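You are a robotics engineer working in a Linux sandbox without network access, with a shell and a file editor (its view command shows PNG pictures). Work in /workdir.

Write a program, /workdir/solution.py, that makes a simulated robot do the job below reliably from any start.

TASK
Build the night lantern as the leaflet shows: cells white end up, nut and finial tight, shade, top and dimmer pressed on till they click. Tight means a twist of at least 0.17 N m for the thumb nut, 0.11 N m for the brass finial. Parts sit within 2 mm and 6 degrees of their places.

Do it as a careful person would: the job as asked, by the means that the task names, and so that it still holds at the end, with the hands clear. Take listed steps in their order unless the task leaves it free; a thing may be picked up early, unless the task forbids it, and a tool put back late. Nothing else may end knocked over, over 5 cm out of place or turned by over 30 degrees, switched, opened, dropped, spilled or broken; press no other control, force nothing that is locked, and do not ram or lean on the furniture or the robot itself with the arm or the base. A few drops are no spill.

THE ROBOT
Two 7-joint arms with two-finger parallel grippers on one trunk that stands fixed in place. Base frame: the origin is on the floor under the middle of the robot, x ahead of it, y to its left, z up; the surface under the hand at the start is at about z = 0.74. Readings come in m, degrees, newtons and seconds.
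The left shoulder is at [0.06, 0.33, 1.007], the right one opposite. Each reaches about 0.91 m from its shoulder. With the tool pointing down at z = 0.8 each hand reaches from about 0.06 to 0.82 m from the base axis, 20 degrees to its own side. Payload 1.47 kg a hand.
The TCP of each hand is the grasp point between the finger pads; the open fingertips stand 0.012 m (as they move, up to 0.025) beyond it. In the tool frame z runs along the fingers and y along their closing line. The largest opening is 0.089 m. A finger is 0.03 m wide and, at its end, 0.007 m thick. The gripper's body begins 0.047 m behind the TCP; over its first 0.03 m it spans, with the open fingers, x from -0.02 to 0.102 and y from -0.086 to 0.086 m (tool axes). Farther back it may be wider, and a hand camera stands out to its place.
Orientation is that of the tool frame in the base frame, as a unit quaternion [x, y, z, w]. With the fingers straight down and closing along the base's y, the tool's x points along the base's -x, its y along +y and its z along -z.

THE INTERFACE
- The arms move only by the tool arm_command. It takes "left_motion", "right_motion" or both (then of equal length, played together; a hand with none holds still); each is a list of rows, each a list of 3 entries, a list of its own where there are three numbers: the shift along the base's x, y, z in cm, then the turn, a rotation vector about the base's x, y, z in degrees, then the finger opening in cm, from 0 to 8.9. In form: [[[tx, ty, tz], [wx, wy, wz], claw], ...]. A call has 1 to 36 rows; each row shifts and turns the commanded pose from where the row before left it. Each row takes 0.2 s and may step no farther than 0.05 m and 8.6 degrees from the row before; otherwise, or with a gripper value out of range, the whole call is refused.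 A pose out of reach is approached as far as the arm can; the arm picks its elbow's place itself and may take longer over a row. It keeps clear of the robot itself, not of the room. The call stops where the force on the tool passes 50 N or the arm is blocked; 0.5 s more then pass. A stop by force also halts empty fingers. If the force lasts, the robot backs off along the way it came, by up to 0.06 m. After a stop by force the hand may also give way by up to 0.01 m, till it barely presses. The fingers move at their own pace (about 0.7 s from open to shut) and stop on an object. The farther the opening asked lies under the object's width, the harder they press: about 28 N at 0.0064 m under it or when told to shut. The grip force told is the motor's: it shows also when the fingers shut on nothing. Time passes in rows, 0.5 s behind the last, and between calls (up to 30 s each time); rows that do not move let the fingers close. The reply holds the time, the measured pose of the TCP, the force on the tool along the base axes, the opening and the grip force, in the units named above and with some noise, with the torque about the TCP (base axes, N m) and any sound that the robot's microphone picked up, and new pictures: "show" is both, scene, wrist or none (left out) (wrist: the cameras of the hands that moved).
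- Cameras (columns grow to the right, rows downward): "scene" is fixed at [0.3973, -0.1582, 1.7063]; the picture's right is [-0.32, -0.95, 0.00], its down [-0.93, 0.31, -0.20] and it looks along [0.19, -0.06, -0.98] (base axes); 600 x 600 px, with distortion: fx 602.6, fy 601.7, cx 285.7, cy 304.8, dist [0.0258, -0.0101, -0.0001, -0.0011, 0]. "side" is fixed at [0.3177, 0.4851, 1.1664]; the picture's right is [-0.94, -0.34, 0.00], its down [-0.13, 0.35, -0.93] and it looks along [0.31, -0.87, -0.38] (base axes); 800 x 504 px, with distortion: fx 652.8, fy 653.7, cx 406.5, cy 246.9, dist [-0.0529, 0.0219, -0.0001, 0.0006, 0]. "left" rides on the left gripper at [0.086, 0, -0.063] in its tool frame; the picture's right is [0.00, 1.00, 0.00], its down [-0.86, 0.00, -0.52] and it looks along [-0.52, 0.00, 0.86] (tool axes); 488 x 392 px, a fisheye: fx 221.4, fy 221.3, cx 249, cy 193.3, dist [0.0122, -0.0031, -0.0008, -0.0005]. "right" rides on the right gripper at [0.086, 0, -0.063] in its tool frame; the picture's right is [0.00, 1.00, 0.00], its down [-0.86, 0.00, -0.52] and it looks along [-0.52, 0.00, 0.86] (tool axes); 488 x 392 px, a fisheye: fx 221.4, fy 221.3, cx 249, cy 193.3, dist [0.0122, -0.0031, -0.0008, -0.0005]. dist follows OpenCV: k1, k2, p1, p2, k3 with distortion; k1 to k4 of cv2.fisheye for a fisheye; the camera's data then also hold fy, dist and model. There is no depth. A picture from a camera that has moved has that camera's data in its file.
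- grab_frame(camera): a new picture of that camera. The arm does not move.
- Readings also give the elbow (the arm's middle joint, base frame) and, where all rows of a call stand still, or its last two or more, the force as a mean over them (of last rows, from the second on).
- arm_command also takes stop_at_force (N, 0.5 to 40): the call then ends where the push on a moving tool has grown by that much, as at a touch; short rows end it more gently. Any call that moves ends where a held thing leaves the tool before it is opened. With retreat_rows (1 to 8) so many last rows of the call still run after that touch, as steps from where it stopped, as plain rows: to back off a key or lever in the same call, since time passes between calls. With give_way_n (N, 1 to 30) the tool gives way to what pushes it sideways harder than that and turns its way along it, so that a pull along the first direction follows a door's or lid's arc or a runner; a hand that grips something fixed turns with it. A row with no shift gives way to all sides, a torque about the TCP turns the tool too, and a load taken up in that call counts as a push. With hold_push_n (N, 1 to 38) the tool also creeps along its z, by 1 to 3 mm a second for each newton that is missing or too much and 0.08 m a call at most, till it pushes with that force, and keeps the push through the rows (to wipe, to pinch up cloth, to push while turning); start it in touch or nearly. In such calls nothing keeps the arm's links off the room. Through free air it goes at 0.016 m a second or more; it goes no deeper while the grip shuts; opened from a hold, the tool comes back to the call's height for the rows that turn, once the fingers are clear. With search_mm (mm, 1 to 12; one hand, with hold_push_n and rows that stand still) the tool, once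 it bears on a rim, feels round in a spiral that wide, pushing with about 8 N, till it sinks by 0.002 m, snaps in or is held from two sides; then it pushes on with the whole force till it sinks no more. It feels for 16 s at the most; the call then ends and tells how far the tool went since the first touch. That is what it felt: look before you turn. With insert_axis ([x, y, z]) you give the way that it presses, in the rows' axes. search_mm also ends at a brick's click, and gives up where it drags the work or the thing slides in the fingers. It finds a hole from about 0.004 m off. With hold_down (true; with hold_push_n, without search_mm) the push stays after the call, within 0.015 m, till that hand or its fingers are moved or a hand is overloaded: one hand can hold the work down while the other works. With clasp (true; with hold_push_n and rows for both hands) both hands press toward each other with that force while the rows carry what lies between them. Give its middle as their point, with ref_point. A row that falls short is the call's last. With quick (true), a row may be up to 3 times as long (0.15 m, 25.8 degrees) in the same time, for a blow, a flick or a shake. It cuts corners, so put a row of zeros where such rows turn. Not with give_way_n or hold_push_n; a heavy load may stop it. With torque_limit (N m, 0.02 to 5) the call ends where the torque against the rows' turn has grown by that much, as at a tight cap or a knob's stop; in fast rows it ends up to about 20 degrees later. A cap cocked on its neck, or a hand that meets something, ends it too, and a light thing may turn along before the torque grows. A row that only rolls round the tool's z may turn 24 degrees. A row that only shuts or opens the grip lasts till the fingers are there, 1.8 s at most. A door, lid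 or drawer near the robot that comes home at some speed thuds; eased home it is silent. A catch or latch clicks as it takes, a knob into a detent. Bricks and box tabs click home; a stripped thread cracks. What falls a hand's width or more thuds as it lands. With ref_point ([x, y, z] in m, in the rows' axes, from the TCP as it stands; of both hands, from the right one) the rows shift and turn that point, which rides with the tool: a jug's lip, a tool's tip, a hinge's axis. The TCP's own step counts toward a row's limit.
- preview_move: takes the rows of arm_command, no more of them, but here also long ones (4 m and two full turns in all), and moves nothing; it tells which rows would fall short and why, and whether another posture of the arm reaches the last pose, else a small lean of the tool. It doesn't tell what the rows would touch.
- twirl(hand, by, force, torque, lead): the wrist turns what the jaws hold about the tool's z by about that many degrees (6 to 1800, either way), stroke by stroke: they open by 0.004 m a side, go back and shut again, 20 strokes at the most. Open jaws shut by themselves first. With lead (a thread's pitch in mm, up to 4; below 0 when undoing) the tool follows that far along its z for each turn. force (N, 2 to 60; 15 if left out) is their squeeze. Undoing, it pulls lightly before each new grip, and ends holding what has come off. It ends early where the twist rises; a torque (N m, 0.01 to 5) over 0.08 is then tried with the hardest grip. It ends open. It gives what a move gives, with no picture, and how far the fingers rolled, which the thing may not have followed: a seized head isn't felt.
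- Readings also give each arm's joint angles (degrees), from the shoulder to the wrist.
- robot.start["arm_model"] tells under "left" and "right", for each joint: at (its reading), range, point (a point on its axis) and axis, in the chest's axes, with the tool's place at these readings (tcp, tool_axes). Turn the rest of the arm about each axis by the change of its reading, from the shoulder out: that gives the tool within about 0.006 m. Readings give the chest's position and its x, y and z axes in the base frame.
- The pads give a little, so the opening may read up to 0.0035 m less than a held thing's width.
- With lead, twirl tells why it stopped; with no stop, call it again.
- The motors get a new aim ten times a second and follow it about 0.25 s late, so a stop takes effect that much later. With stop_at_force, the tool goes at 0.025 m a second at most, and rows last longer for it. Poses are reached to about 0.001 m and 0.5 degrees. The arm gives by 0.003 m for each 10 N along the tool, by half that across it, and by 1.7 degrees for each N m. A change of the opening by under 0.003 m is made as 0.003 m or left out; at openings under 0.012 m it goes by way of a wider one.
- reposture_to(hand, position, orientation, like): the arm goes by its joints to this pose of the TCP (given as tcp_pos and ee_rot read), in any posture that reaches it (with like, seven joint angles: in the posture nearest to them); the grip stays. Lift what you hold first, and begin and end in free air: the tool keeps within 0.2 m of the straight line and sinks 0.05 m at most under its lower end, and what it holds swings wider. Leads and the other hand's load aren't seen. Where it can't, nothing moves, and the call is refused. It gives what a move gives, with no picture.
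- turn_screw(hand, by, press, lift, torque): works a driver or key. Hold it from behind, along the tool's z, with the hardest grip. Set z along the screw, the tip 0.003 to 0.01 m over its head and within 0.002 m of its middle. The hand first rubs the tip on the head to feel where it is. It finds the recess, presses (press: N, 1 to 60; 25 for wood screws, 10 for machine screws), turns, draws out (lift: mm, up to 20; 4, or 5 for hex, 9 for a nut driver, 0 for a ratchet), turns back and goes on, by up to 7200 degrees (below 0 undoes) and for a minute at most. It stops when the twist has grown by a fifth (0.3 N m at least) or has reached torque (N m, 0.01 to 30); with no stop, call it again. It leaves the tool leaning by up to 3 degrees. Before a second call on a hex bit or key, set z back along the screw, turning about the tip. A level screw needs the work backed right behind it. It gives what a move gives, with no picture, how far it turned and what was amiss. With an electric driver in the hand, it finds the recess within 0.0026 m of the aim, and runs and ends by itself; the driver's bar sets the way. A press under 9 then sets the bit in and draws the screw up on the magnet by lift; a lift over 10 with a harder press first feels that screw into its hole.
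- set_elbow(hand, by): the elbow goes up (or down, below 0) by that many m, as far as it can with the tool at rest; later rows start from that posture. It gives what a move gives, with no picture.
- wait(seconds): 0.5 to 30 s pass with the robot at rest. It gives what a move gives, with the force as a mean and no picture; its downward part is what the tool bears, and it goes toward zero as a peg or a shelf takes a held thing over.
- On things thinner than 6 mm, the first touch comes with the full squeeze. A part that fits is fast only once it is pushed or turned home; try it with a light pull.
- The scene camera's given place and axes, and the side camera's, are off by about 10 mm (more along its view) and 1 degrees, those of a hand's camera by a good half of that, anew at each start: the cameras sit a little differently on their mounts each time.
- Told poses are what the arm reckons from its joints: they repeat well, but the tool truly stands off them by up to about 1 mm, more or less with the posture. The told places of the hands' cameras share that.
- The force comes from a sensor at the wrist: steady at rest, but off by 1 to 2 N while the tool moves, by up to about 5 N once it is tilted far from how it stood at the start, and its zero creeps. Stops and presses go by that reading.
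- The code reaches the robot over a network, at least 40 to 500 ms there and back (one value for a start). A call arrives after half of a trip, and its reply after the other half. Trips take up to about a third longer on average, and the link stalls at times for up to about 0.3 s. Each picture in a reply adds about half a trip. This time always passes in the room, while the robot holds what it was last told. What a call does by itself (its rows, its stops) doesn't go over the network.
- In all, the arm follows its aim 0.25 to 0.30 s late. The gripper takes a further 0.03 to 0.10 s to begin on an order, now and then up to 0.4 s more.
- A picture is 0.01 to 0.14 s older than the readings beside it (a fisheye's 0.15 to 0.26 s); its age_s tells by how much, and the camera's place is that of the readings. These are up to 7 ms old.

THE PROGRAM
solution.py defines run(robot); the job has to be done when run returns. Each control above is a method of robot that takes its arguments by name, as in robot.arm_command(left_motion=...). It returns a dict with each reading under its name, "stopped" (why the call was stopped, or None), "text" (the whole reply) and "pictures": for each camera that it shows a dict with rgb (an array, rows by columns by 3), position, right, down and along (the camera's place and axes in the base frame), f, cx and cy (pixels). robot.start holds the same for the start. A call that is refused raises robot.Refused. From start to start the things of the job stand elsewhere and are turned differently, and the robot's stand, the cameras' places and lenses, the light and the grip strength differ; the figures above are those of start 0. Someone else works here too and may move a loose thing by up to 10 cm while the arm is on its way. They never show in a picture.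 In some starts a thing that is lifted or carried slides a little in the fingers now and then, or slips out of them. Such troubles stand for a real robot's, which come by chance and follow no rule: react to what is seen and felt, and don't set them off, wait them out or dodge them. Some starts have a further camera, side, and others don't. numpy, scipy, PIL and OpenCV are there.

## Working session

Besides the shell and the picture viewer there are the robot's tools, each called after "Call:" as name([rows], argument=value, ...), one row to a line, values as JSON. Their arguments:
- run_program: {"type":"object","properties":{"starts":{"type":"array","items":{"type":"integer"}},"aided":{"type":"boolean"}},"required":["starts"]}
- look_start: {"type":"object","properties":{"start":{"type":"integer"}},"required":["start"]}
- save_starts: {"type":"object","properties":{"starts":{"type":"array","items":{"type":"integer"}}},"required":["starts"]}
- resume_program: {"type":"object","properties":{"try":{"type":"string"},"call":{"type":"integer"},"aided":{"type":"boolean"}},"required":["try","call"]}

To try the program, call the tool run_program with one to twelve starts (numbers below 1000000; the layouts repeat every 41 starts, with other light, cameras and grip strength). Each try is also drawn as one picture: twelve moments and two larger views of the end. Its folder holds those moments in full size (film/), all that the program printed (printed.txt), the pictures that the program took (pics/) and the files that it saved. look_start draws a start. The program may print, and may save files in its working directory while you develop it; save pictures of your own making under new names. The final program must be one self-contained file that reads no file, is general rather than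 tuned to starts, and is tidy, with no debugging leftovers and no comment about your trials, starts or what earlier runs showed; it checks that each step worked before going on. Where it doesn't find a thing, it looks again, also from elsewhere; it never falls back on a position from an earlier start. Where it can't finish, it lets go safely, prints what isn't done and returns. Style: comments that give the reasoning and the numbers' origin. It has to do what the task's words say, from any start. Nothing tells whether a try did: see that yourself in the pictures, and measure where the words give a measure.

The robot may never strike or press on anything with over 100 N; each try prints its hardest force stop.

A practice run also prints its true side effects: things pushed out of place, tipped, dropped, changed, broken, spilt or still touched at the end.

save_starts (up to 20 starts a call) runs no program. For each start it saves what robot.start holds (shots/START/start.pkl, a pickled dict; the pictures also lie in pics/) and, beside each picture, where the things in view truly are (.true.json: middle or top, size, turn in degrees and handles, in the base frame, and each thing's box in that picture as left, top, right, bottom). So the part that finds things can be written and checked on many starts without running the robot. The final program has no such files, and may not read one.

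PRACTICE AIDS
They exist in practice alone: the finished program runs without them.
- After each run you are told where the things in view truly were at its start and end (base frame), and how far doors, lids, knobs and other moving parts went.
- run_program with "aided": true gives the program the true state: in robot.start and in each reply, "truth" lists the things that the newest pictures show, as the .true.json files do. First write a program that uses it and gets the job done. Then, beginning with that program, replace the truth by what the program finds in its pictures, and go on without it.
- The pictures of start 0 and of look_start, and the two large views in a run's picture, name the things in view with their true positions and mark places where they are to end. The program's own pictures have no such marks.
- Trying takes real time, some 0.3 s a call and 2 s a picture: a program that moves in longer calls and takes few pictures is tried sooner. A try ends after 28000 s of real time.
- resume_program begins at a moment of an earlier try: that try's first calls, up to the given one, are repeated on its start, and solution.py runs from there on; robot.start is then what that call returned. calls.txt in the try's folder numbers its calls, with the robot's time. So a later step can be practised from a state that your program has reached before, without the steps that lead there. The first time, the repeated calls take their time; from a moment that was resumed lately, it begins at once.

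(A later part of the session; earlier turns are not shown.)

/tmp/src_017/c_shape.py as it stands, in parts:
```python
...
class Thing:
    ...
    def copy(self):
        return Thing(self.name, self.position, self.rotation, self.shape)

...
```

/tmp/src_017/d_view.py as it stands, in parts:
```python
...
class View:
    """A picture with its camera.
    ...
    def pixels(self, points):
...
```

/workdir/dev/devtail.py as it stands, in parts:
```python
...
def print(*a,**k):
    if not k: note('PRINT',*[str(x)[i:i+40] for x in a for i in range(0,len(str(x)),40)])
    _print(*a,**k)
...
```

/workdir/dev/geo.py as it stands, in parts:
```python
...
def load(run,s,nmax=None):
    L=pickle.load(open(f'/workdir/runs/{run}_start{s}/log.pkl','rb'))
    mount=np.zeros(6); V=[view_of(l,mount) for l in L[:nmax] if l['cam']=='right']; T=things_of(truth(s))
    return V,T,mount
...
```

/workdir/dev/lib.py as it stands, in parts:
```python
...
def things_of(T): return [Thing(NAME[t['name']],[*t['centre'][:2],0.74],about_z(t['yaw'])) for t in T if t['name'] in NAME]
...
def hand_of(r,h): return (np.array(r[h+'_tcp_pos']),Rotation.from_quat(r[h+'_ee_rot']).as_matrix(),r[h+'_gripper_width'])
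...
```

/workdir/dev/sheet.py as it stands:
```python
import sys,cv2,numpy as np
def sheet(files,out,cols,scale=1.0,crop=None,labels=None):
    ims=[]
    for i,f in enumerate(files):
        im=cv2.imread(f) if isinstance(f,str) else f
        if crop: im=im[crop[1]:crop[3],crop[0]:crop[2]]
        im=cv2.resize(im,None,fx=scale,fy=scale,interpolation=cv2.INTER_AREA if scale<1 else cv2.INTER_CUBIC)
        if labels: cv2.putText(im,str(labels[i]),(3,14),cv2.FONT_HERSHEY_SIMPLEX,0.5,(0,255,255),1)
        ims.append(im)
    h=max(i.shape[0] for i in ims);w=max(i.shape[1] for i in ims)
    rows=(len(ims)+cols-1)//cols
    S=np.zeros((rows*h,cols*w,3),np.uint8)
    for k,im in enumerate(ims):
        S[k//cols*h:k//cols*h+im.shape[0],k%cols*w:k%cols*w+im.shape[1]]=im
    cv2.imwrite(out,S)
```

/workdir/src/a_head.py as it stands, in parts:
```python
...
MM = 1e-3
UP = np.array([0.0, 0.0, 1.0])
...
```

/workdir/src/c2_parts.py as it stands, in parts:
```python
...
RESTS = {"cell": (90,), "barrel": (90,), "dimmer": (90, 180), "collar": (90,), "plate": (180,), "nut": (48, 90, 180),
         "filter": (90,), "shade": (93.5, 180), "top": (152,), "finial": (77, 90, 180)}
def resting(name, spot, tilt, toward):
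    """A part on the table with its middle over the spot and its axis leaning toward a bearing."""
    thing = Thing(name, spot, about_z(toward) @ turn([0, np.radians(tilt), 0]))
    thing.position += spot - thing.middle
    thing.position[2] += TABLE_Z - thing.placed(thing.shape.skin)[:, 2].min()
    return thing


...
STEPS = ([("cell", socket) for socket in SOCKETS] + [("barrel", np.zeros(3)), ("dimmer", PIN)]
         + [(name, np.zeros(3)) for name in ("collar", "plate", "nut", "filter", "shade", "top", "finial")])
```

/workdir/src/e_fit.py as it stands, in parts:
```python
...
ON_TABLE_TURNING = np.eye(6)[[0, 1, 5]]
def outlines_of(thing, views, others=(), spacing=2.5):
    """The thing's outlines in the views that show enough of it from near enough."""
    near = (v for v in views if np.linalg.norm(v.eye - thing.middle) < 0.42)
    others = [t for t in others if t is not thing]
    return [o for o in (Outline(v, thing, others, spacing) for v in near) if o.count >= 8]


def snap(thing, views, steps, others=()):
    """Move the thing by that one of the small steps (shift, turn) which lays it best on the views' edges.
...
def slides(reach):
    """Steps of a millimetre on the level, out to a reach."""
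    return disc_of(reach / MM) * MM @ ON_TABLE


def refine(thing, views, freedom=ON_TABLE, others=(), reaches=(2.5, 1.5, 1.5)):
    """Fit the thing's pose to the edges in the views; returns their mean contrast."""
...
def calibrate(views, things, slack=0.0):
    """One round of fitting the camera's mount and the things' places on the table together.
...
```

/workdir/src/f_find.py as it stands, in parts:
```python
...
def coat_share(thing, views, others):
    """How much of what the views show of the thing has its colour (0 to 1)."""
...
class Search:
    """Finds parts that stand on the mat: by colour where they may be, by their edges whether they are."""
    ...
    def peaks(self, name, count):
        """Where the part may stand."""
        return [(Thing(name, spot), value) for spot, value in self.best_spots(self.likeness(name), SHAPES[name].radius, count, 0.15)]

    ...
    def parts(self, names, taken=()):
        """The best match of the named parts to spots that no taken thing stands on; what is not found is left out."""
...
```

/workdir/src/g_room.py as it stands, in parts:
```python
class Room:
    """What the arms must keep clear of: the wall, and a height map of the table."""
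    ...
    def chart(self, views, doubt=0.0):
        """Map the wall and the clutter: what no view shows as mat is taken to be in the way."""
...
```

```bash
cd /workdir; cat runs/019_start16/notes.txt; echo; cat runs/019_start18/notes.txt; cat dev/tagsheet.py; cat dev/lib.py
```

```text
26 54 foot [ 457.73 -243.92  740.  ] -101.67
29 65 sight cell [-0.   -0.08] 0.37
32 71 grip cell -150 0 14.3
38 83 DROP cell [ 578. -314.  740.] [-1.   -0.07  0.  ] [([0.593, -0.336, 0.747], 90, 126.0)] [(90, 126.0)]
44 94 examine cell [ 593.03 -335.78  747.2 ] 90.0 -144.5 0.23
48 102 sight cell [0.37 0.18] 0.4
51 108 grip cell 90 0 14.3
57 120 DROP cell [448. -24. 740.] [ 0.95 -0.31  0.  ] [([0.434, 0.011, 0.747], 90, -55.0)] [(90, -55.0)]
63 136 examine cell [433.77  10.76 747.2 ] 90.0 34.61 0.25
66 144 sight cell [0.58 0.32] 0.33
69 152 grip cell 90 0 14.3
75 165 DROP cell [ 454. -108.  740.] [0.62 0.79 0.  ] [([0.419, -0.106, 0.747], 90, -166.0)] [(90, -166.0)]
81 182 examine cell [ 419.42 -106.06  747.2 ] 90.0 104.51 0.27
84 189 sight finial [-0.13  0.63] 0.49
87 196 grip finial 90 0 24.8
93 211 DROP finial [ 704. -316.  740.] [ 0.95 -0.32  0.  ] [([0.615, -0.29, 0.754], 180, 142.0)] [(180, 142.0)]
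99 222 examine finial [ 615.27 -290.04  754.1 ] 180.0 -0.02 0.34
102 230 sight nut [0.28 0.31] 0.33
105 236 grip nut 90 0 24.5
111 251 DROP nut [ 584. -186.  740.] [-0.38  0.93  0.  ] [([0.549, -0.208, 0.748], 180, -41.0)] [(180, -41.0)]
117 262 examine nut [ 549.77 -208.57  748.  ] 180.0 -0.01 0.28
120 269 sight dimmer [-1.36 -0.94] 0.27
123 277 grip dimmer 75 0 16.7
129 293 DROP dimmer [ 616. -164.  740.] [-0.89  0.46  0.  ] [([0.638, -0.173, 0.747], 0, -35.0)] [(0, -35.0)]
135 304 examine dimmer [ 638.06 -174.1   747.5 ] 0.0 0.0 0.13
138 309 sight filter [-0.2  0.3] 0.5
141 316 grip filter 90 0 36.9
147 332 DROP filter [ 696. -242.  740.] [ 0.47 -0.88  0.  ] [([0.741, -0.243, 0.759], 90, 91.0)] [(90, 91.0)]
154 345 examine filter [ 740.8  -243.98  758.85] 90.0 0.87 0.33
157 358 sight shade [0.4  0.88] 0.51
160 365 grip shade 180 0 48.0
161 366 PRINT shade the right hand has no room at [ 0.77 -0. 39  0.89]
163 369 bare 1125 0
164 370 in hand -0.76 [0.45, 0.45]
168 378 set down shade 0.0 0.11 0.0
172 388 sight barrel [-0.7   0.34] 0.47
175 395 grip barrel 120 0 53.3
176 396 PRINT barrel the right hand has no room at [ 0.74 -0. 06  0.87]
178 398 bare 1117 0
179 399 in hand 0.54 [0.37, 0.37]
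183 407 set down barrel -0.1 0.0 0.3
187 412 sight top [-0.12  0.27] 0.39
190 419 grip top 120 0 49.9
196 436 DROP top [ 552. -116.  740.] [0.99 0.17 0.  ] [([0.608, -0.096, 0.753], 0, 153.0)] [(0, 153.0)]
202 447 examine top [608.51 -96.27 753.  ] 0.0 0.0 0.36
225 496 foot [ 369.52 -229.83  740.  ] 84.65
225 496 survey 4
225 496 blobs cell [[598.0, -332.0], [422.0, -114.0], [426.0, 6.0]]
225 496 blobs barrel [[668.0, -74.0], [758.0, 244.0], [634.0, -40.0]]
225 496 blobs dimmer [[448.0, 22.0], [474.0, 168.0], [576.0, -348.0], [414.0, -86.0]]
225 496 blobs nut [[550.0, -208.0], [616.0, -290.0], [474.0, 264.0], [848.0, -488.0]]
225 496 blobs filter [[744.0, -244.0], [614.0, -292.0], [548.0, -208.0], [472.0, 264.0]]
225 496 blobs finial [[548.0, -208.0], [616.0, -290.0], [472.0, 264.0], [742.0, -244.0]]

26 55 foot [ 577.61 -162.58  740.  ] -90.99
29 65 sight cell [ 0.11 -0.08] 0.32
32 71 grip cell -150 0 14.4
33 72 PRINT cell the right hand has no room at [ 0.71 -0. 03  0.87]
35 75 bare 261 0
36 76 in hand -0.34 [0.36, 0.36]
40 84 set down cell 0.0 0.11 -0.1
44 90 sight cell [0.02 0.3 ] 0.35
47 96 grip cell -150 0 14.4
53 115 DROP cell [616. -32. 740.] [ 0.95 -0.31  0.  ] [([0.615, -0.052, 0.747], 90, -126.0)] [(90, -126.0)]
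59 132 examine cell [614.82 -50.73 747.2 ] 90.0 -36.31 0.23
62 140 sight cell [0.65 0.1 ] 0.38
65 146 grip cell 90 0 14.4
71 163 DROP cell [ 704. -322.  740.] [0.62 0.79 0.  ] [([0.66, -0.386, 0.747], 90, 147.0)] [(90, 147.0)]
79 178 examine cell [ 661.04 -384.42  747.2 ] 90.0 -123.37 0.23
82 185 sight finial [-0.17  0.23] 0.45
85 192 grip finial 90 0 24.9
91 209 DROP finial [ 672. -262.  740.] [ 0.95 -0.32  0.  ] [([0.64, -0.254, 0.754], 0, 35.0)] [(0, 35.0)]
97 221 examine finial [ 640.5  -253.11  754.1 ] 0.0 0.0 0.34
100 230 sight nut [-0.05  0.42] 0.27
103 236 grip nut 90 0 24.9
109 252 DROP nut [ 420. -308.  740.] [-0.38  0.93  0.  ] [([0.434, -0.342, 0.748], 0, 93.0)] [(0, 93.0)]
115 264 examine nut [ 434.3 -341.7  748. ] 0.0 0.0 0.26
119 275 sight dimmer [-1.81  1.36] 0.33
122 281 grip dimmer 120 0 16.3
128 294 DROP dimmer [520. -30. 740.] [-0.89  0.46  0.  ] [([0.565, -0.038, 0.748], 90, 104.0)] [(90, 104.0)]
134 312 examine dimmer [564.58 -37.11 748.4 ] 90.0 -164.11 0.1
138 318 sight filter [0.1  0.48] 0.45
141 325 grip filter 90 0 37.6
147 342 DROP filter [ 446. -196.  740.] [ 0.47 -0.88  0.  ] [([0.407, -0.14, 0.757], 0, -84.0)] [(0, -84.0)]
153 353 examine filter [ 407.19 -139.88  757.  ] 0.0 0.0 0.35
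156 366 sight shade [-5.08 -1.88] 0.2
160 378 grip shade 90 0 48.5
166 394 DROP shade [ 456. -228.  740.] [-0.84  0.54  0.  ] [([0.487, -0.249, 0.766], 0, -35.0)] [(0, -35.0)]
172 406 examine shade [ 487.34 -248.49  766.  ] 0.0 0.0 0.32
175 420 sight barrel [-0.07  1.18] 0.46
178 427 grip barrel 90 0 53.6
184 439 DROP barrel [488.  14. 740.] [-0.95 -0.31  0.  ] [([0.523, 0.027, 0.766], 0, -162.0)] [(0, -162.0)]
190 456 examine barrel [523.22  27.63 766.  ] 0.0 0.0 0.27
194 471 sight top [-0.73 -0.27] 0.44
197 478 grip top 90 0 49.2
203 493 DROP top [ 572. -316.  740.] [0.99 0.17 0.  ] [([0.521, -0.325, 0.753], 0, 8.0)] [(0, 8.0)]
209 505 examine top [ 522.01 -325.06  753.  ] 0.0 0.0 0.4
225 533 survey 9
225 533 blobs cell [[664.0, -378.0], [608.0, -48.0]]
225 533 blobs dimmer [[472.0, 170.0], [630.0, -60.0], [650.0, -402.0], [564.0, -36.0]]
import sys; sys.path.insert(0,'/workdir/dev')
from common import *
run=sys.argv[1]; pats=sys.argv[2].split(',')
st,log=pickle.load(open(f'/workdir/runs/{run}/log.pkl','rb')); tags=pickle.load(open(f'/workdir/runs/{run}/tags.pkl','rb'))
ims=[];lab=[]
for t,i in tags:
    if any(t.startswith(p) for p in pats):
        im=log[i-1][2]['pictures']['right']['rgb'][90:370,110:390,::-1]
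        ims.append(((im/255.)**0.6*255).astype(np.uint8)); lab.append(f'{i} {t}')
sheet(ims,'/workdir/view/a.png',int(sys.argv[3]) if len(sys.argv)>3 else 6,1.1,labels=lab)
import sys,glob; sys.path.insert(0,'/workdir/dev')
from common import *
for _f in sorted(glob.glob('/workdir/src/*.py'),key=lambda f:f.split('/')[-1].replace('c2','cz')):
    exec(compile(open(_f).read(),_f,'exec'))
np.set_printoptions(precision=2,suppress=True,linewidth=200)
NAME={'lantern foot':'foot','green cell':'cell','battery barrel':'barrel','brass collar':'collar','light plate':'plate','amber filter':'filter','thumb nut':'nut','lantern shade':'shade','lantern top':'top','brass finial':'finial','dimmer cap':'dimmer'}
def things_of(T): return [Thing(NAME[t['name']],[*t['centre'][:2],0.74],about_z(t['yaw'])) for t in T if t['name'] in NAME]
def true_wall(s): return [t for t in truth(s) if t['name'] in('anchor winch','foremast')][0]['centre'][1]-0.665
def hand_of(r,h): return (np.array(r[h+'_tcp_pos']),Rotation.from_quat(r[h+'_ee_rot']).as_matrix(),r[h+'_gripper_width'])
def room_picture(room):
    h=room.heights(0); im=cv2.applyColorMap(np.uint8(np.clip(h/0.28,0,1)**0.5*255),cv2.COLORMAP_VIRIDIS)
    im[:,int((room.wall-room.Y[0])/room.CELL)]=(0,0,255)
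    return im[::-1,::-1].copy()
class FakeRobot:
    class Refused(Exception): pass
    def __init__(self,s): self.start=start(s)
SURVEYS=sorted(glob.glob('/workdir/runs/01[456]_start*'))
def load_views(run,limit=None,mount=None):
    st,log=pickle.load(open(run+'/log.pkl','rb')); mount=np.zeros(6) if mount is None else mount
    views=[View(r['pictures']['right'],mount,hand_of(r,'right')) for n,kw,r in log if not isinstance(r,str) and r.get('pictures') and 'right' in r['pictures']]
    return int(run.split('start')[-1]),st,views[:limit],mount
def note(*a): pass
```

View /workdir/runs/019_start16/film.png

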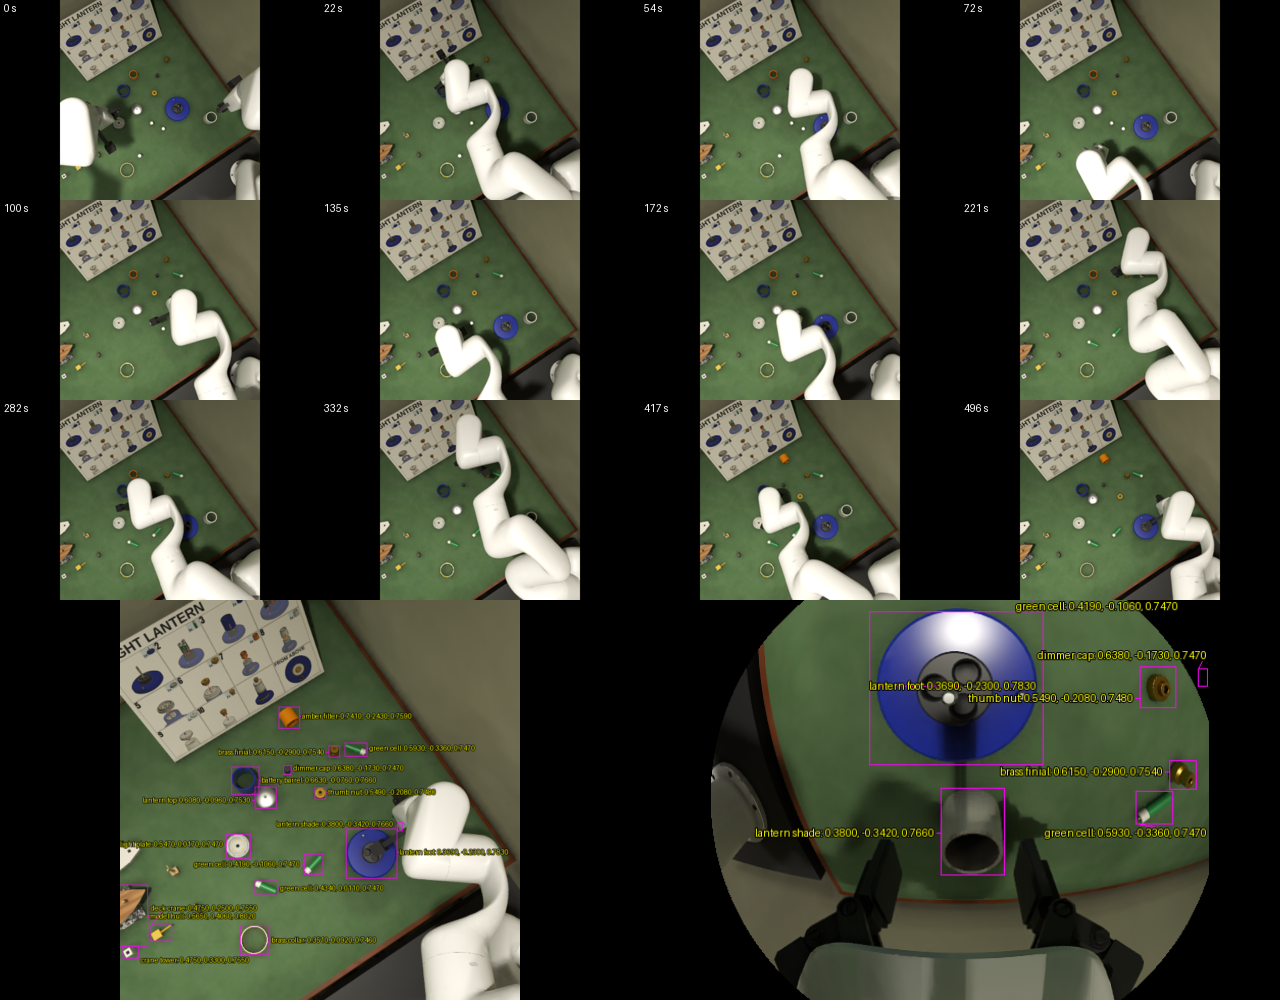

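```bash
cd /workdir; cat dev/common.py; cat > /tmp/v1.py <<'E'
import sys; sys.path.insert(0,'/workdir/dev')
from lib import *
st,log=pickle.load(open('/workdir/runs/019_start16/log.pkl','rb'))
ims=[];lab=[]
for i,(n,kw,r) in enumerate(log[:30]):
    if not isinstance(r,str) and r.get('pictures') and 'right' in r['pictures']:
        T=r['truth']; T=T['things'] if isinstance(T,dict) else T
        f=[t['centre'] for t in T if t['name']=='lantern foot']
        print(i,r['time_s'],f)
        ims.append(r['pictures']['right']['rgb'][:,:,::-1].copy()); lab.append(str(i))
sheet(ims,'/workdir/view/a.png',4,0.7,labels=lab)
E
python3 /tmp/v1.py
```

```text
import numpy as np, cv2, pickle, json, glob, sys
sys.path.insert(0,'/workdir/dev')
from sheet import sheet
from scipy.spatial.transform import Rotation as Rot
def truth(s):
    T={}
    for f in glob.glob(f'/workdir/shots/{s}/pics/*.true.json'):
        for t in json.load(open(f))['things']: T[(t['name'],tuple(t['centre']))]=t
    return list(T.values())
def start(s): return pickle.load(open(f'/workdir/shots/{s}/start.pkl','rb'))
def project(p,X,pos=None,R=None):
    R=np.array([p['right'],p['down'],p['along']]).T if R is None else R
    pos=p['position'] if pos is None else pos
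    c=(np.asarray(X)-pos)@R; d=p['dist']
    if p['model']=='fisheye':
        r=np.hypot(c[...,0],c[...,1])+1e-12; t=np.arctan2(r,c[...,2]); t2=t*t
        s=t*(1+t2*(d[0]+t2*(d[1]+t2*(d[2]+t2*d[3]))))/r
        x,y=c[...,0]*s,c[...,1]*s
    else:
        a,b=c[...,0]/c[...,2],c[...,1]/c[...,2]; r2=a*a+b*b; k=1+r2*(d[0]+r2*(d[1]+r2*d[4]))
        x=a*k+2*d[2]*a*b+d[3]*(r2+2*a*a); y=b*k+d[2]*(r2+2*b*b)+2*d[3]*a*b
    return np.stack([p['f']*x+p['cx'],p['fy']*y+p['cy']],-1)
def ortho(p,z=0.74,x0=0.2,x1=1.1,y0=-0.7,y1=0.35,res=0.002):
    xs=np.arange(x1,x0,-res); ys=np.arange(y1,y0,-res)
    X=np.stack(np.broadcast_arrays(xs[:,None],ys[None,:],z),-1)
    uv=project(p,X).astype(np.float32)
    return cv2.remap(p['rgb'],uv[...,0],uv[...,1],cv2.INTER_LINEAR),xs,ys
2 5.7 [[0.458, -0.243, 0.783]]
5 10.9 [[0.458, -0.243, 0.783]]
7 13.9 [[0.458, -0.243, 0.783]]
10 19.1 [[0.458, -0.243, 0.783]]
12 22.1 [[0.458, -0.243, 0.783]]
14 25.3 [[0.458, -0.243, 0.783]]
16 28.6 [[0.458, -0.243, 0.783]]
18 31.5 [[0.458, -0.243, 0.783]]
21 45.3 [[0.369, -0.23, 0.783]]
23 50.0 [[0.369, -0.23, 0.783]]
25 54.3 [[0.369, -0.23, 0.783]]
28 64.6 [[0.369, -0.23, 0.783]]
```

View /workdir/view/a.png

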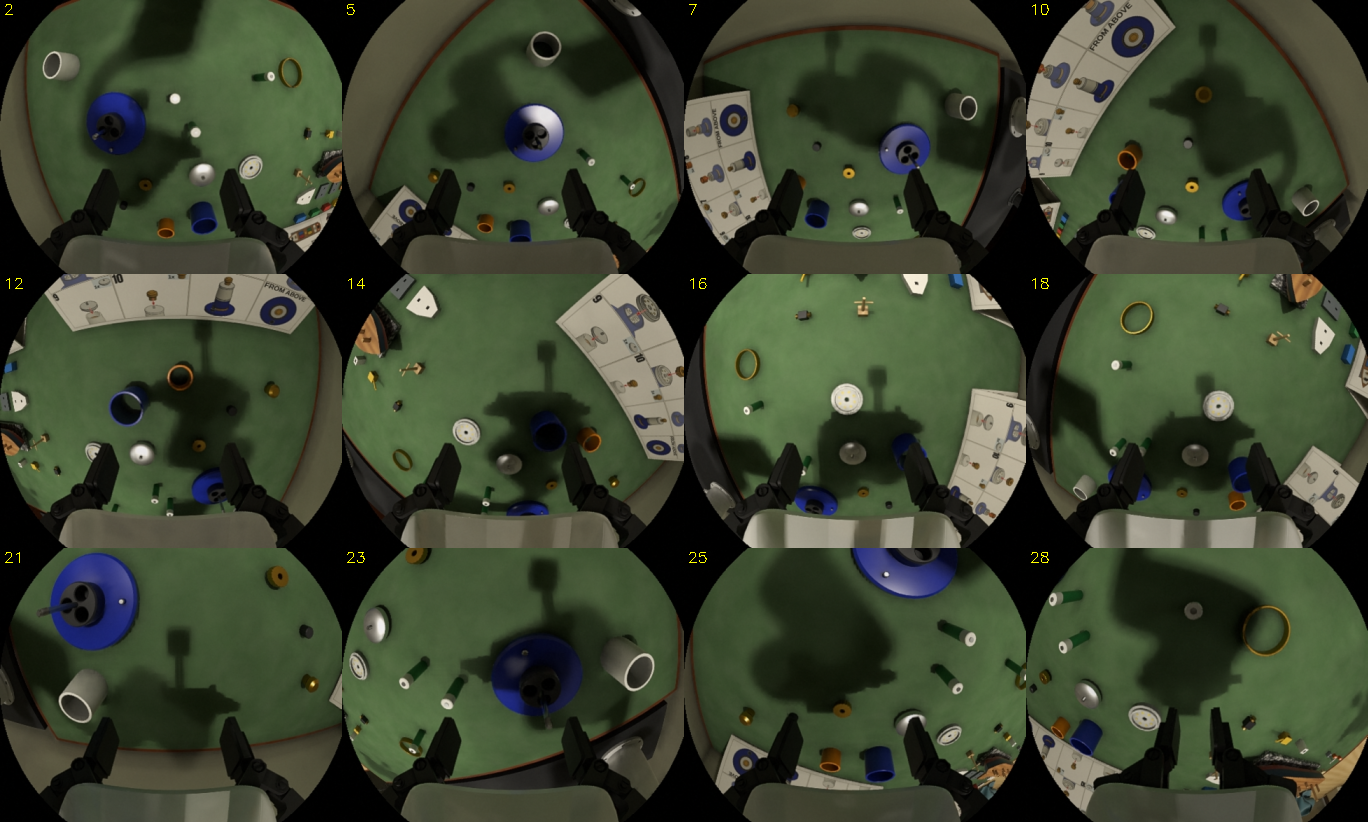

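```bash
cd /workdir; export OMP_NUM_THREADS=1 OPENBLAS_NUM_THREADS=1; cat > /tmp/ex1.py <<'E'
import sys,time; sys.path.insert(0,'/workdir/dev')
from lib import *
run=sys.argv[1]
st,log=pickle.load(open(f'/workdir/runs/{run}/log.pkl','rb')); tags=pickle.load(open(f'/workdir/runs/{run}/tags.pkl','rb'))
mount=np.zeros(6)
V={i:View(r['pictures']['right'],mount,hand_of(r,'right')) for i,(n,kw,r) in enumerate(log) if not isinstance(r,str) and r.get('pictures') and 'right' in r['pictures']}
def TT(i):
    T=log[i][2]['truth']; return T['things'] if isinstance(T,dict) else T
tour=[V[i] for i in sorted(V)[:8]]
T0={}
for i in sorted(V)[:8]:
    for t in TT(i): T0[t['name'],tuple(t['centre'])]=t
th=things_of(T0.values())
for sl in (0.02,0.008,0,0,0): calibrate(tour,th,sl)
print(mount/MM)
out=[]
notes=[l for l in open(f'/workdir/runs/{run}/notes.txt') if ' examine ' in l]
for (t,i),l in zip([x for x in tags if x[0].startswith('examine')],notes):
    idx=[k for k in sorted(V) if k<i][-3:]
    xy=np.array([float(x) for x in l.split('[')[1].split(']')[0].split()][:2])*MM
    out.append((t.split()[1],np.r_[xy,0.74],[(V[k].picture,V[k].hand) for k in idx],float(l.split(']')[1].split()[0])))
pickle.dump((mount,out),open(f'/tmp/ex_{run}.pkl','wb'))
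E
python3 /tmp/ex1.py 019_start16 & python3 /tmp/ex1.py 019_start18; wait
cat > /tmp/ex2.py <<'E'
import sys,time; sys.path.insert(0,'/workdir/dev')
from lib import *
ims=[];lab=[]
for run in ('019_start16','019_start18'):
  mount,out=pickle.load(open(f'/tmp/ex_{run}.pkl','rb'))
  for name,spot,vs,tilt in out:
    if name not in ('dimmer','nut','finial'): continue
    for p,h in vs:
        v=View(p,mount,h); c=v.pixels(spot+UP*0.01).astype(int)
        im=p['rgb'][c[1]-35:c[1]+35,c[0]-35:c[0]+35,::-1]
        ims.append(cv2.resize(((im/255.)**0.6*255).astype(np.uint8),None,fx=3,fy=3,interpolation=cv2.INTER_CUBIC)); lab.append(f'{name} {tilt}')
sheet(ims,'/workdir/view/a.png',6,1,labels=lab)
E
python3 /tmp/ex2.py
```

```text
[  5.72  -3.93 -13.71  -2.95   2.41   8.86]
[ 4.9   4.68  5.31  3.15 -2.7   6.56]
```

View /workdir/view/a.png

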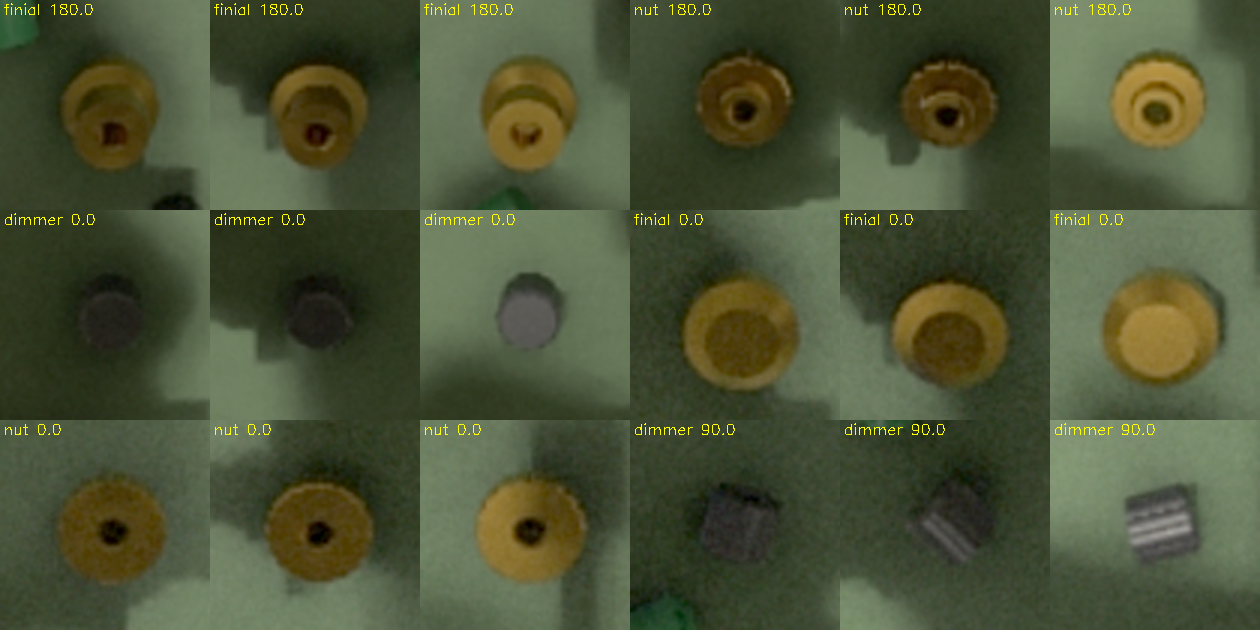

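```bash
cd /workdir; export OMP_NUM_THREADS=1 OPENBLAS_NUM_THREADS=1; cat > /tmp/ex3.py <<'E'
import sys,time; sys.path.insert(0,'/workdir/dev')
from lib import *
def rests(name, spot, views, others):
    out=[]
    for tilt in (0, *RESTS.get(name, ())):
        fits=[]
        part = resting(name, spot, tilt, 0)
        turns = np.arange(0, 360, np.degrees(2 * MM / part.bound)) if tilt % 180 else [0]
        poses = [resting(name, spot, tilt, toward) for toward in turns]
        poses.sort(key=lambda pose: -snap(pose, views, slides(10 * MM), others))
        for pose in poses[:6]:
            contrast = refine(pose, views, ON_TABLE_TURNING, others); sh=coat_share(pose, views, others)
            n=sum(o.count for o in outlines_of(pose,views,others))
            fits.append((contrast * sh ** 0.5,contrast,sh,n))
        m=max(fits); out.append(f'{tilt}: m{m[0]:.2f} c{m[1]:.2f} s{m[2]:.2f} n{m[3]}')
    return ' | '.join(out)
run=sys.argv[1]
mount,out=pickle.load(open(f'/tmp/ex_{run}.pkl','rb'))
ALIKE={'cell':['dimmer'],'nut':['finial','filter'],'finial':['nut','filter'],'filter':['finial','nut'],'top':['plate','dimmer','shade'],'shade':['top','dimmer','plate'],'dimmer':['cell'],'barrel':[]}
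for name,spot,vs,tilt in out:
    views=[View(p,mount,h) for p,h in vs]
    t=time.time(); print(name,tilt,'TRUE',rests(name,spot+[0.003,-0.004,0],views,[]),round(time.time()-t,1))
    print('     bare',rests(name,spot+[0.05,0.0,0],views,[]))
    for o in ALIKE[name]: print('     as',o,rests(o,spot,views,[]))
E
python3 /tmp/ex3.py 019_start16 > /tmp/o16 & python3 /tmp/ex3.py 019_start18 > /tmp/o18; wait; cat /tmp/o16 /tmp/o18
```

```text
cell 90.0 TRUE 0: m0.03 c0.06 s0.32 n342 | 90: m0.21 c0.26 s0.68 n303 2.3
     bare 0: m0.00 c0.05 s0.00 n332 | 90: m0.00 c0.06 s0.00 n294
     as dimmer 0: m0.01 c0.07 s0.01 n159 | 90: m0.03 c0.14 s0.05 n162 | 180: m0.01 c0.07 s0.01 n158
cell 90.0 TRUE 0: m0.03 c0.05 s0.28 n342 | 90: m0.22 c0.26 s0.76 n302 2.3
     bare 0: m0.00 c0.01 s0.00 n314 | 90: m0.00 c0.03 s0.00 n295
     as dimmer 0: m0.01 c0.09 s0.02 n158 | 90: m0.02 c0.10 s0.04 n158 | 180: m0.01 c0.11 s0.01 n158
cell 90.0 TRUE 0: m0.03 c0.06 s0.25 n340 | 90: m0.25 c0.28 s0.81 n296 2.3
     bare 0: m0.00 c0.04 s0.00 n319 | 90: m0.00 c0.07 s0.00 n299
     as dimmer 0: m0.01 c0.04 s0.05 n159 | 90: m0.03 c0.12 s0.05 n161 | 180: m0.01 c0.04 s0.05 n158
finial 180.0 TRUE 0: m0.19 c0.21 s0.83 n314 | 77: m0.09 c0.10 s0.77 n335 | 90: m0.09 c0.10 s0.71 n346 | 180: m0.31 c0.31 s0.96 n294 3.4
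     bare 0: m0.00 c0.03 s0.00 n309 | 77: m0.00 c0.05 s0.00 n331 | 90: m0.00 c0.08 s0.00 n338 | 180: m0.00 c0.03 s0.00 n281
     as nut 0: m0.24 c0.24 s0.95 n240 | 48: m0.19 c0.19 s0.98 n267 | 90: m0.11 c0.11 s0.96 n301 | 180: m0.20 c0.20 s0.95 n318
     as filter 0: m0.03 c0.06 s0.26 n598 | 90: m0.06 c0.11 s0.28 n548
nut 180.0 TRUE 0: m0.18 c0.19 s0.92 n240 | 48: m0.15 c0.16 s0.86 n268 | 90: m0.09 c0.09 s0.89 n299 | 180: m0.27 c0.27 s0.97 n318 2.4
     bare 0: m0.00 c0.04 s0.00 n239 | 48: m0.00 c0.08 s0.00 n256 | 90: m0.00 c0.12 s0.00 n288 | 180: m0.00 c0.04 s0.00 n317
     as finial 0: m0.09 c0.12 s0.49 n315 | 77: m0.08 c0.11 s0.59 n332 | 90: m0.08 c0.11 s0.59 n349 | 180: m0.17 c0.19 s0.83 n294
     as filter 0: m0.03 c0.10 s0.09 n595 | 90: m0.04 c0.09 s0.23 n550
dimmer 0.0 TRUE 0: m0.10 c0.21 s0.21 n159 | 90: m0.07 c0.14 s0.25 n160 | 180: m0.10 c0.23 s0.21 n158 0.8
     bare 0: m0.00 c0.06 s0.00 n153 | 90: m0.00 c0.09 s0.00 n159 | 180: m0.00 c0.05 s0.00 n151
     as cell 0: m0.01 c0.05 s0.07 n345 | 90: m0.01 c0.08 s0.02 n300
filter 90.0 TRUE 0: m0.11 c0.12 s0.91 n578 | 90: m0.32 c0.32 s0.95 n483 2.8
     bare 0: m0.01 c0.03 s0.10 n573 | 90: m0.04 c0.12 s0.10 n524
     as finial 0: m0.07 c0.07 s0.97 n308 | 77: m0.09 c0.09 s0.99 n340 | 90: m0.10 c0.10 s0.99 n332 | 180: m0.06 c0.06 s0.99 n287
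     as nut 0: m0.08 c0.08 s0.97 n236 | 48: m0.11 c0.11 s0.97 n261 | 90: m0.13 c0.13 s0.99 n293 | 180: m0.04 c0.05 s0.89 n308
top 0.0 TRUE 0: m0.37 c0.39 s0.89 n432 | 152: m0.23 c0.24 s0.89 n571 4.0
     bare 0: m0.01 c0.07 s0.01 n423 | 152: m0.00 c0.12 s0.00 n545
     as plate 0: m0.21 c0.23 s0.86 n1079 | 180: m0.21 c0.23 s0.83 n443
     as dimmer 0: m0.11 c0.11 s0.97 n165 | 90: m0.12 c0.12 s0.98 n166 | 180: m0.11 c0.11 s0.97 n162
     as shade 0: m0.06 c0.09 s0.42 n842 | 93.5: m0.07 c0.12 s0.36 n798 | 180: m0.06 c0.08 s0.49 n885
cell 90.0 TRUE 0: m0.01 c0.03 s0.23 n379 | 90: m0.21 c0.25 s0.70 n323 2.4
     bare 0: m0.00 c0.03 s0.00 n342 | 90: m0.00 c0.07 s0.00 n316
     as dimmer 0: m0.01 c0.06 s0.05 n171 | 90: m0.03 c0.10 s0.07 n173 | 180: m0.01 c0.08 s0.04 n170
cell 90.0 TRUE 0: m0.01 c0.02 s0.24 n381 | 90: m0.20 c0.24 s0.70 n319 2.5
     bare 0: m0.00 c0.07 s0.00 n371 | 90: m0.00 c0.08 s0.00 n320
     as dimmer 0: m0.02 c0.06 s0.06 n171 | 90: m0.01 c0.10 s0.02 n178 | 180: m0.00 c0.05 s0.00 n171
finial 0.0 TRUE 0: m0.31 c0.32 s0.91 n338 | 77: m0.06 c0.08 s0.53 n378 | 90: m0.06 c0.09 s0.52 n367 | 180: m0.17 c0.19 s0.85 n321 3.7
     bare 0: m0.00 c0.04 s0.00 n333 | 77: m0.00 c0.05 s0.00 n364 | 90: m0.00 c0.05 s0.00 n361 | 180: m0.00 c0.02 s0.00 n327
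     as nut 0: m0.17 c0.18 s0.87 n269 | 48: m0.15 c0.16 s0.90 n291 | 90: m0.09 c0.10 s0.83 n328 | 180: m0.12 c0.13 s0.87 n355
     as filter 0: m0.03 c0.07 s0.19 n671 | 90: m0.04 c0.07 s0.27 n609
nut 0.0 TRUE 0: m0.24 c0.25 s0.95 n269 | 48: m0.17 c0.18 s0.91 n286 | 90: m0.10 c0.10 s0.93 n328 | 180: m0.15 c0.16 s0.92 n358 2.9
     bare 0: m0.00 c0.03 s0.00 n257 | 48: m0.00 c0.07 s0.00 n261 | 90: m0.00 c0.05 s0.00 n322 | 180: m0.00 c0.03 s0.00 n344
     as finial 0: m0.11 c0.12 s0.77 n338 | 77: m0.08 c0.10 s0.69 n364 | 90: m0.07 c0.08 s0.63 n373 | 180: m0.17 c0.18 s0.91 n318
     as filter 0: m0.03 c0.06 s0.18 n671 | 90: m0.04 c0.09 s0.23 n608
dimmer 90.0 TRUE 0: m0.10 c0.14 s0.49 n171 | 90: m0.08 c0.11 s0.54 n176 | 180: m0.10 c0.14 s0.49 n171 0.8
     bare 0: m0.00 c0.06 s0.00 n170 | 90: m0.00 c0.09 s0.00 n175 | 180: m0.00 c0.05 s0.00 n163
     as cell 0: m0.01 c0.05 s0.06 n381 | 90: m0.01 c0.04 s0.09 n323
filter 0.0 TRUE 0: m0.32 c0.32 s0.96 n681 | 90: m0.11 c0.13 s0.69 n616 3.8
     bare 0: m0.00 c0.03 s0.00 n632 | 90: m0.01 c0.05 s0.10 n541
     as finial 0: m0.09 c0.12 s0.56 n344 | 77: m0.07 c0.10 s0.59 n382 | 90: m0.08 c0.10 s0.70 n381 | 180: m0.09 c0.12 s0.55 n328
     as nut 0: m0.07 c0.13 s0.26 n269 | 48: m0.09 c0.14 s0.39 n290 | 90: m0.07 c0.09 s0.66 n332 | 180: m0.06 c0.11 s0.34 n358
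shade 0.0 TRUE 0: m0.30 c0.38 s0.61 n958 | 93.5: m0.08 c0.11 s0.48 n783 | 180: m0.11 c0.14 s0.58 n1001 7.3
     bare 0: m0.00 c0.03 s0.02 n852 | 93.5: m0.03 c0.06 s0.16 n717 | 180: m0.00 c0.02 s0.05 n941
     as top 0: m0.09 c0.16 s0.32 n470 | 152: m0.09 c0.13 s0.43 n628
     as dimmer 0: m0.04 c0.07 s0.30 n181 | 90: m0.04 c0.07 s0.41 n182 | 180: m0.04 c0.07 s0.30 n181
     as plate 0: m0.09 c0.13 s0.49 n1189 | 180: m0.12 c0.19 s0.40 n474
barrel 0.0 TRUE 0: m0.24 c0.30 s0.64 n1064 | 90: m0.08 c0.12 s0.49 n840 5.2
     bare 0: m0.01 c0.02 s0.13 n1002 | 90: m0.03 c0.06 s0.16 n761
top 0.0 TRUE 0: m0.39 c0.42 s0.86 n469 | 152: m0.23 c0.24 s0.90 n628 2.8
     bare 0: m0.00 c0.05 s0.00 n447 | 152: m0.00 c0.04 s0.00 n597
     as plate 0: m0.18 c0.20 s0.86 n1190 | 180: m0.19 c0.21 s0.81 n476
     as dimmer 0: m0.06 c0.07 s0.90 n181 | 90: m0.11 c0.12 s0.89 n187 | 180: m0.05 c0.06 s0.91 n182
     as shade 0: m0.05 c0.08 s0.42 n964 | 93.5: m0.05 c0.09 s0.33 n904 | 180: m0.07 c0.10 s0.53 n1005
```

```bash
cd /workdir; export OMP_NUM_THREADS=1 OPENBLAS_NUM_THREADS=1; cat /tmp/ed.py; cat > /tmp/ex4.py <<'E'
import sys,time; sys.path.insert(0,'/workdir/dev')
from lib import *
ims=[]
for run in ('019_start16','019_start18'):
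    st,log=pickle.load(open(f'/workdir/runs/{run}/log.pkl','rb'))
    mount,_=pickle.load(open(f'/tmp/ex_{run}.pkl','rb'))
    V={i:View(r['pictures']['right'],mount,hand_of(r,'right')) for i,(n,kw,r) in enumerate(log) if not isinstance(r,str) and r.get('pictures') and 'right' in r['pictures']}
    ks=sorted(V); last=ks[-11:-3] if '16' in run else ks[-8:]
    for kk in (ks[:8],last):
        views=[V[k] for k in kk]
        room=Room(); room.chart(views); s=Search(room,views)
        names=[n for n,_ in STEPS]
        foot=s.peaks('foot',1)[0][0]
        print(run,[(p.name,(p.position[:2]/MM).round().tolist()) for p in s.parts(names,[foot])])
        print('  dimmer peaks',[((t.position[:2]/MM).round().tolist(),round(v,2)) for t,v in s.peaks('dimmer',10)])
        m=s.maps[0]; im=np.clip(m[...,0:1]*[255,255,255]+m[...,1:2]*[255,60,0]+m[...,2:3]*[0,255,0]+m[...,3:4]*[0,160,255],0,255).astype(np.uint8)
        ims.append(im[::-1,::-1][100:,100:].copy())
sheet(ims,'/workdir/view/a.png',2,1.3)
E
python3 /tmp/ex4.py
```

```text
def sub(f,a,b,n=1):
    f='/workdir/'+f; s=open(f).read(); assert a in s,(f,a); open(f,'w').write(s.replace(a,b,n))
def cut(f,a,b,new):
    f='/workdir/'+f; s=open(f).read(); i=s.index(a); j=s.index(b,i) if b else len(s); open(f,'w').write(s[:i]+new+s[j:])
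019_start16 [('cell', [372.0, 11.0]), ('cell', [414.0, -138.0]), ('cell', [462.0, -108.0]), ('barrel', [658.0, -79.0]), ('dimmer', [641.0, -253.0]), ('collar', [351.0, 92.0]), ('plate', [548.0, 17.0]), ('nut', [576.0, -195.0]), ('filter', [701.0, -159.0]), ('shade', [342.0, -342.0]), ('top', [556.0, -87.0]), ('finial', [681.0, -331.0])]
  dimmer peaks [([474.0, 168.0], 0.84), ([642.0, -252.0], 0.78), ([604.0, 276.0], 0.61), ([532.0, 274.0], 0.58), ([692.0, 274.0], 0.56), ([650.0, 274.0], 0.55), ([670.0, 214.0], 0.54), ([804.0, 210.0], 0.54), ([804.0, -376.0], 0.53), ([358.0, -330.0], 0.52)]
019_start16 [('barrel', [664.0, -77.0]), ('dimmer', [451.0, 23.0]), ('collar', [351.0, 92.0]), ('plate', [548.0, 17.0]), ('nut', [549.0, -208.0]), ('shade', [379.0, -342.0]), ('top', [609.0, -96.0]), ('finial', [616.0, -291.0])]
  dimmer peaks [([448.0, 22.0], 0.82), ([474.0, 168.0], 0.8), ([576.0, -348.0], 0.79), ([414.0, -86.0], 0.76), ([602.0, 274.0], 0.65), ([532.0, 272.0], 0.58), ([802.0, 212.0], 0.58), ([396.0, -330.0], 0.57), ([652.0, 274.0], 0.54), ([692.0, 274.0], 0.54)]
019_start18 [('cell', [351.0, -97.0]), ('cell', [470.0, -139.0]), ('cell', [368.0, -147.0]), ('barrel', [483.0, 62.0]), ('dimmer', [561.0, 38.0]), ('collar', [428.0, -80.0]), ('plate', [713.0, -162.0]), ('nut', [384.0, -273.0]), ('filter', [417.0, -209.0]), ('shade', [620.0, -419.0]), ('top', [525.0, -310.0]), ('finial', [638.0, -257.0])]
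  dimmer peaks [([560.0, 38.0], 0.86), ([474.0, 170.0], 0.83), ([530.0, 278.0], 0.75), ([602.0, 276.0], 0.62), ([668.0, 216.0], 0.53), ([772.0, -16.0], 0.52), ([802.0, 212.0], 0.51), ([812.0, -422.0], 0.51), ([324.0, -504.0], 0.49), ([514.0, -324.0], 0.46)]
019_start18 [('cell', [368.0, -149.0]), ('barrel', [524.0, 28.0]), ('dimmer', [565.0, -37.0]), ('collar', [428.0, -80.0]), ('plate', [713.0, -162.0]), ('nut', [434.0, -341.0]), ('filter', [407.0, -139.0]), ('shade', [487.0, -248.0]), ('top', [521.0, -325.0]), ('finial', [641.0, -254.0])]
  dimmer peaks [([630.0, -62.0], 0.87), ([474.0, 170.0], 0.84), ([650.0, -402.0], 0.79), ([528.0, 278.0], 0.7), ([564.0, -36.0], 0.67), ([814.0, -424.0], 0.55), ([802.0, 212.0], 0.54), ([670.0, 216.0], 0.53), ([772.0, -16.0], 0.52), ([514.0, -342.0], 0.45)]
```

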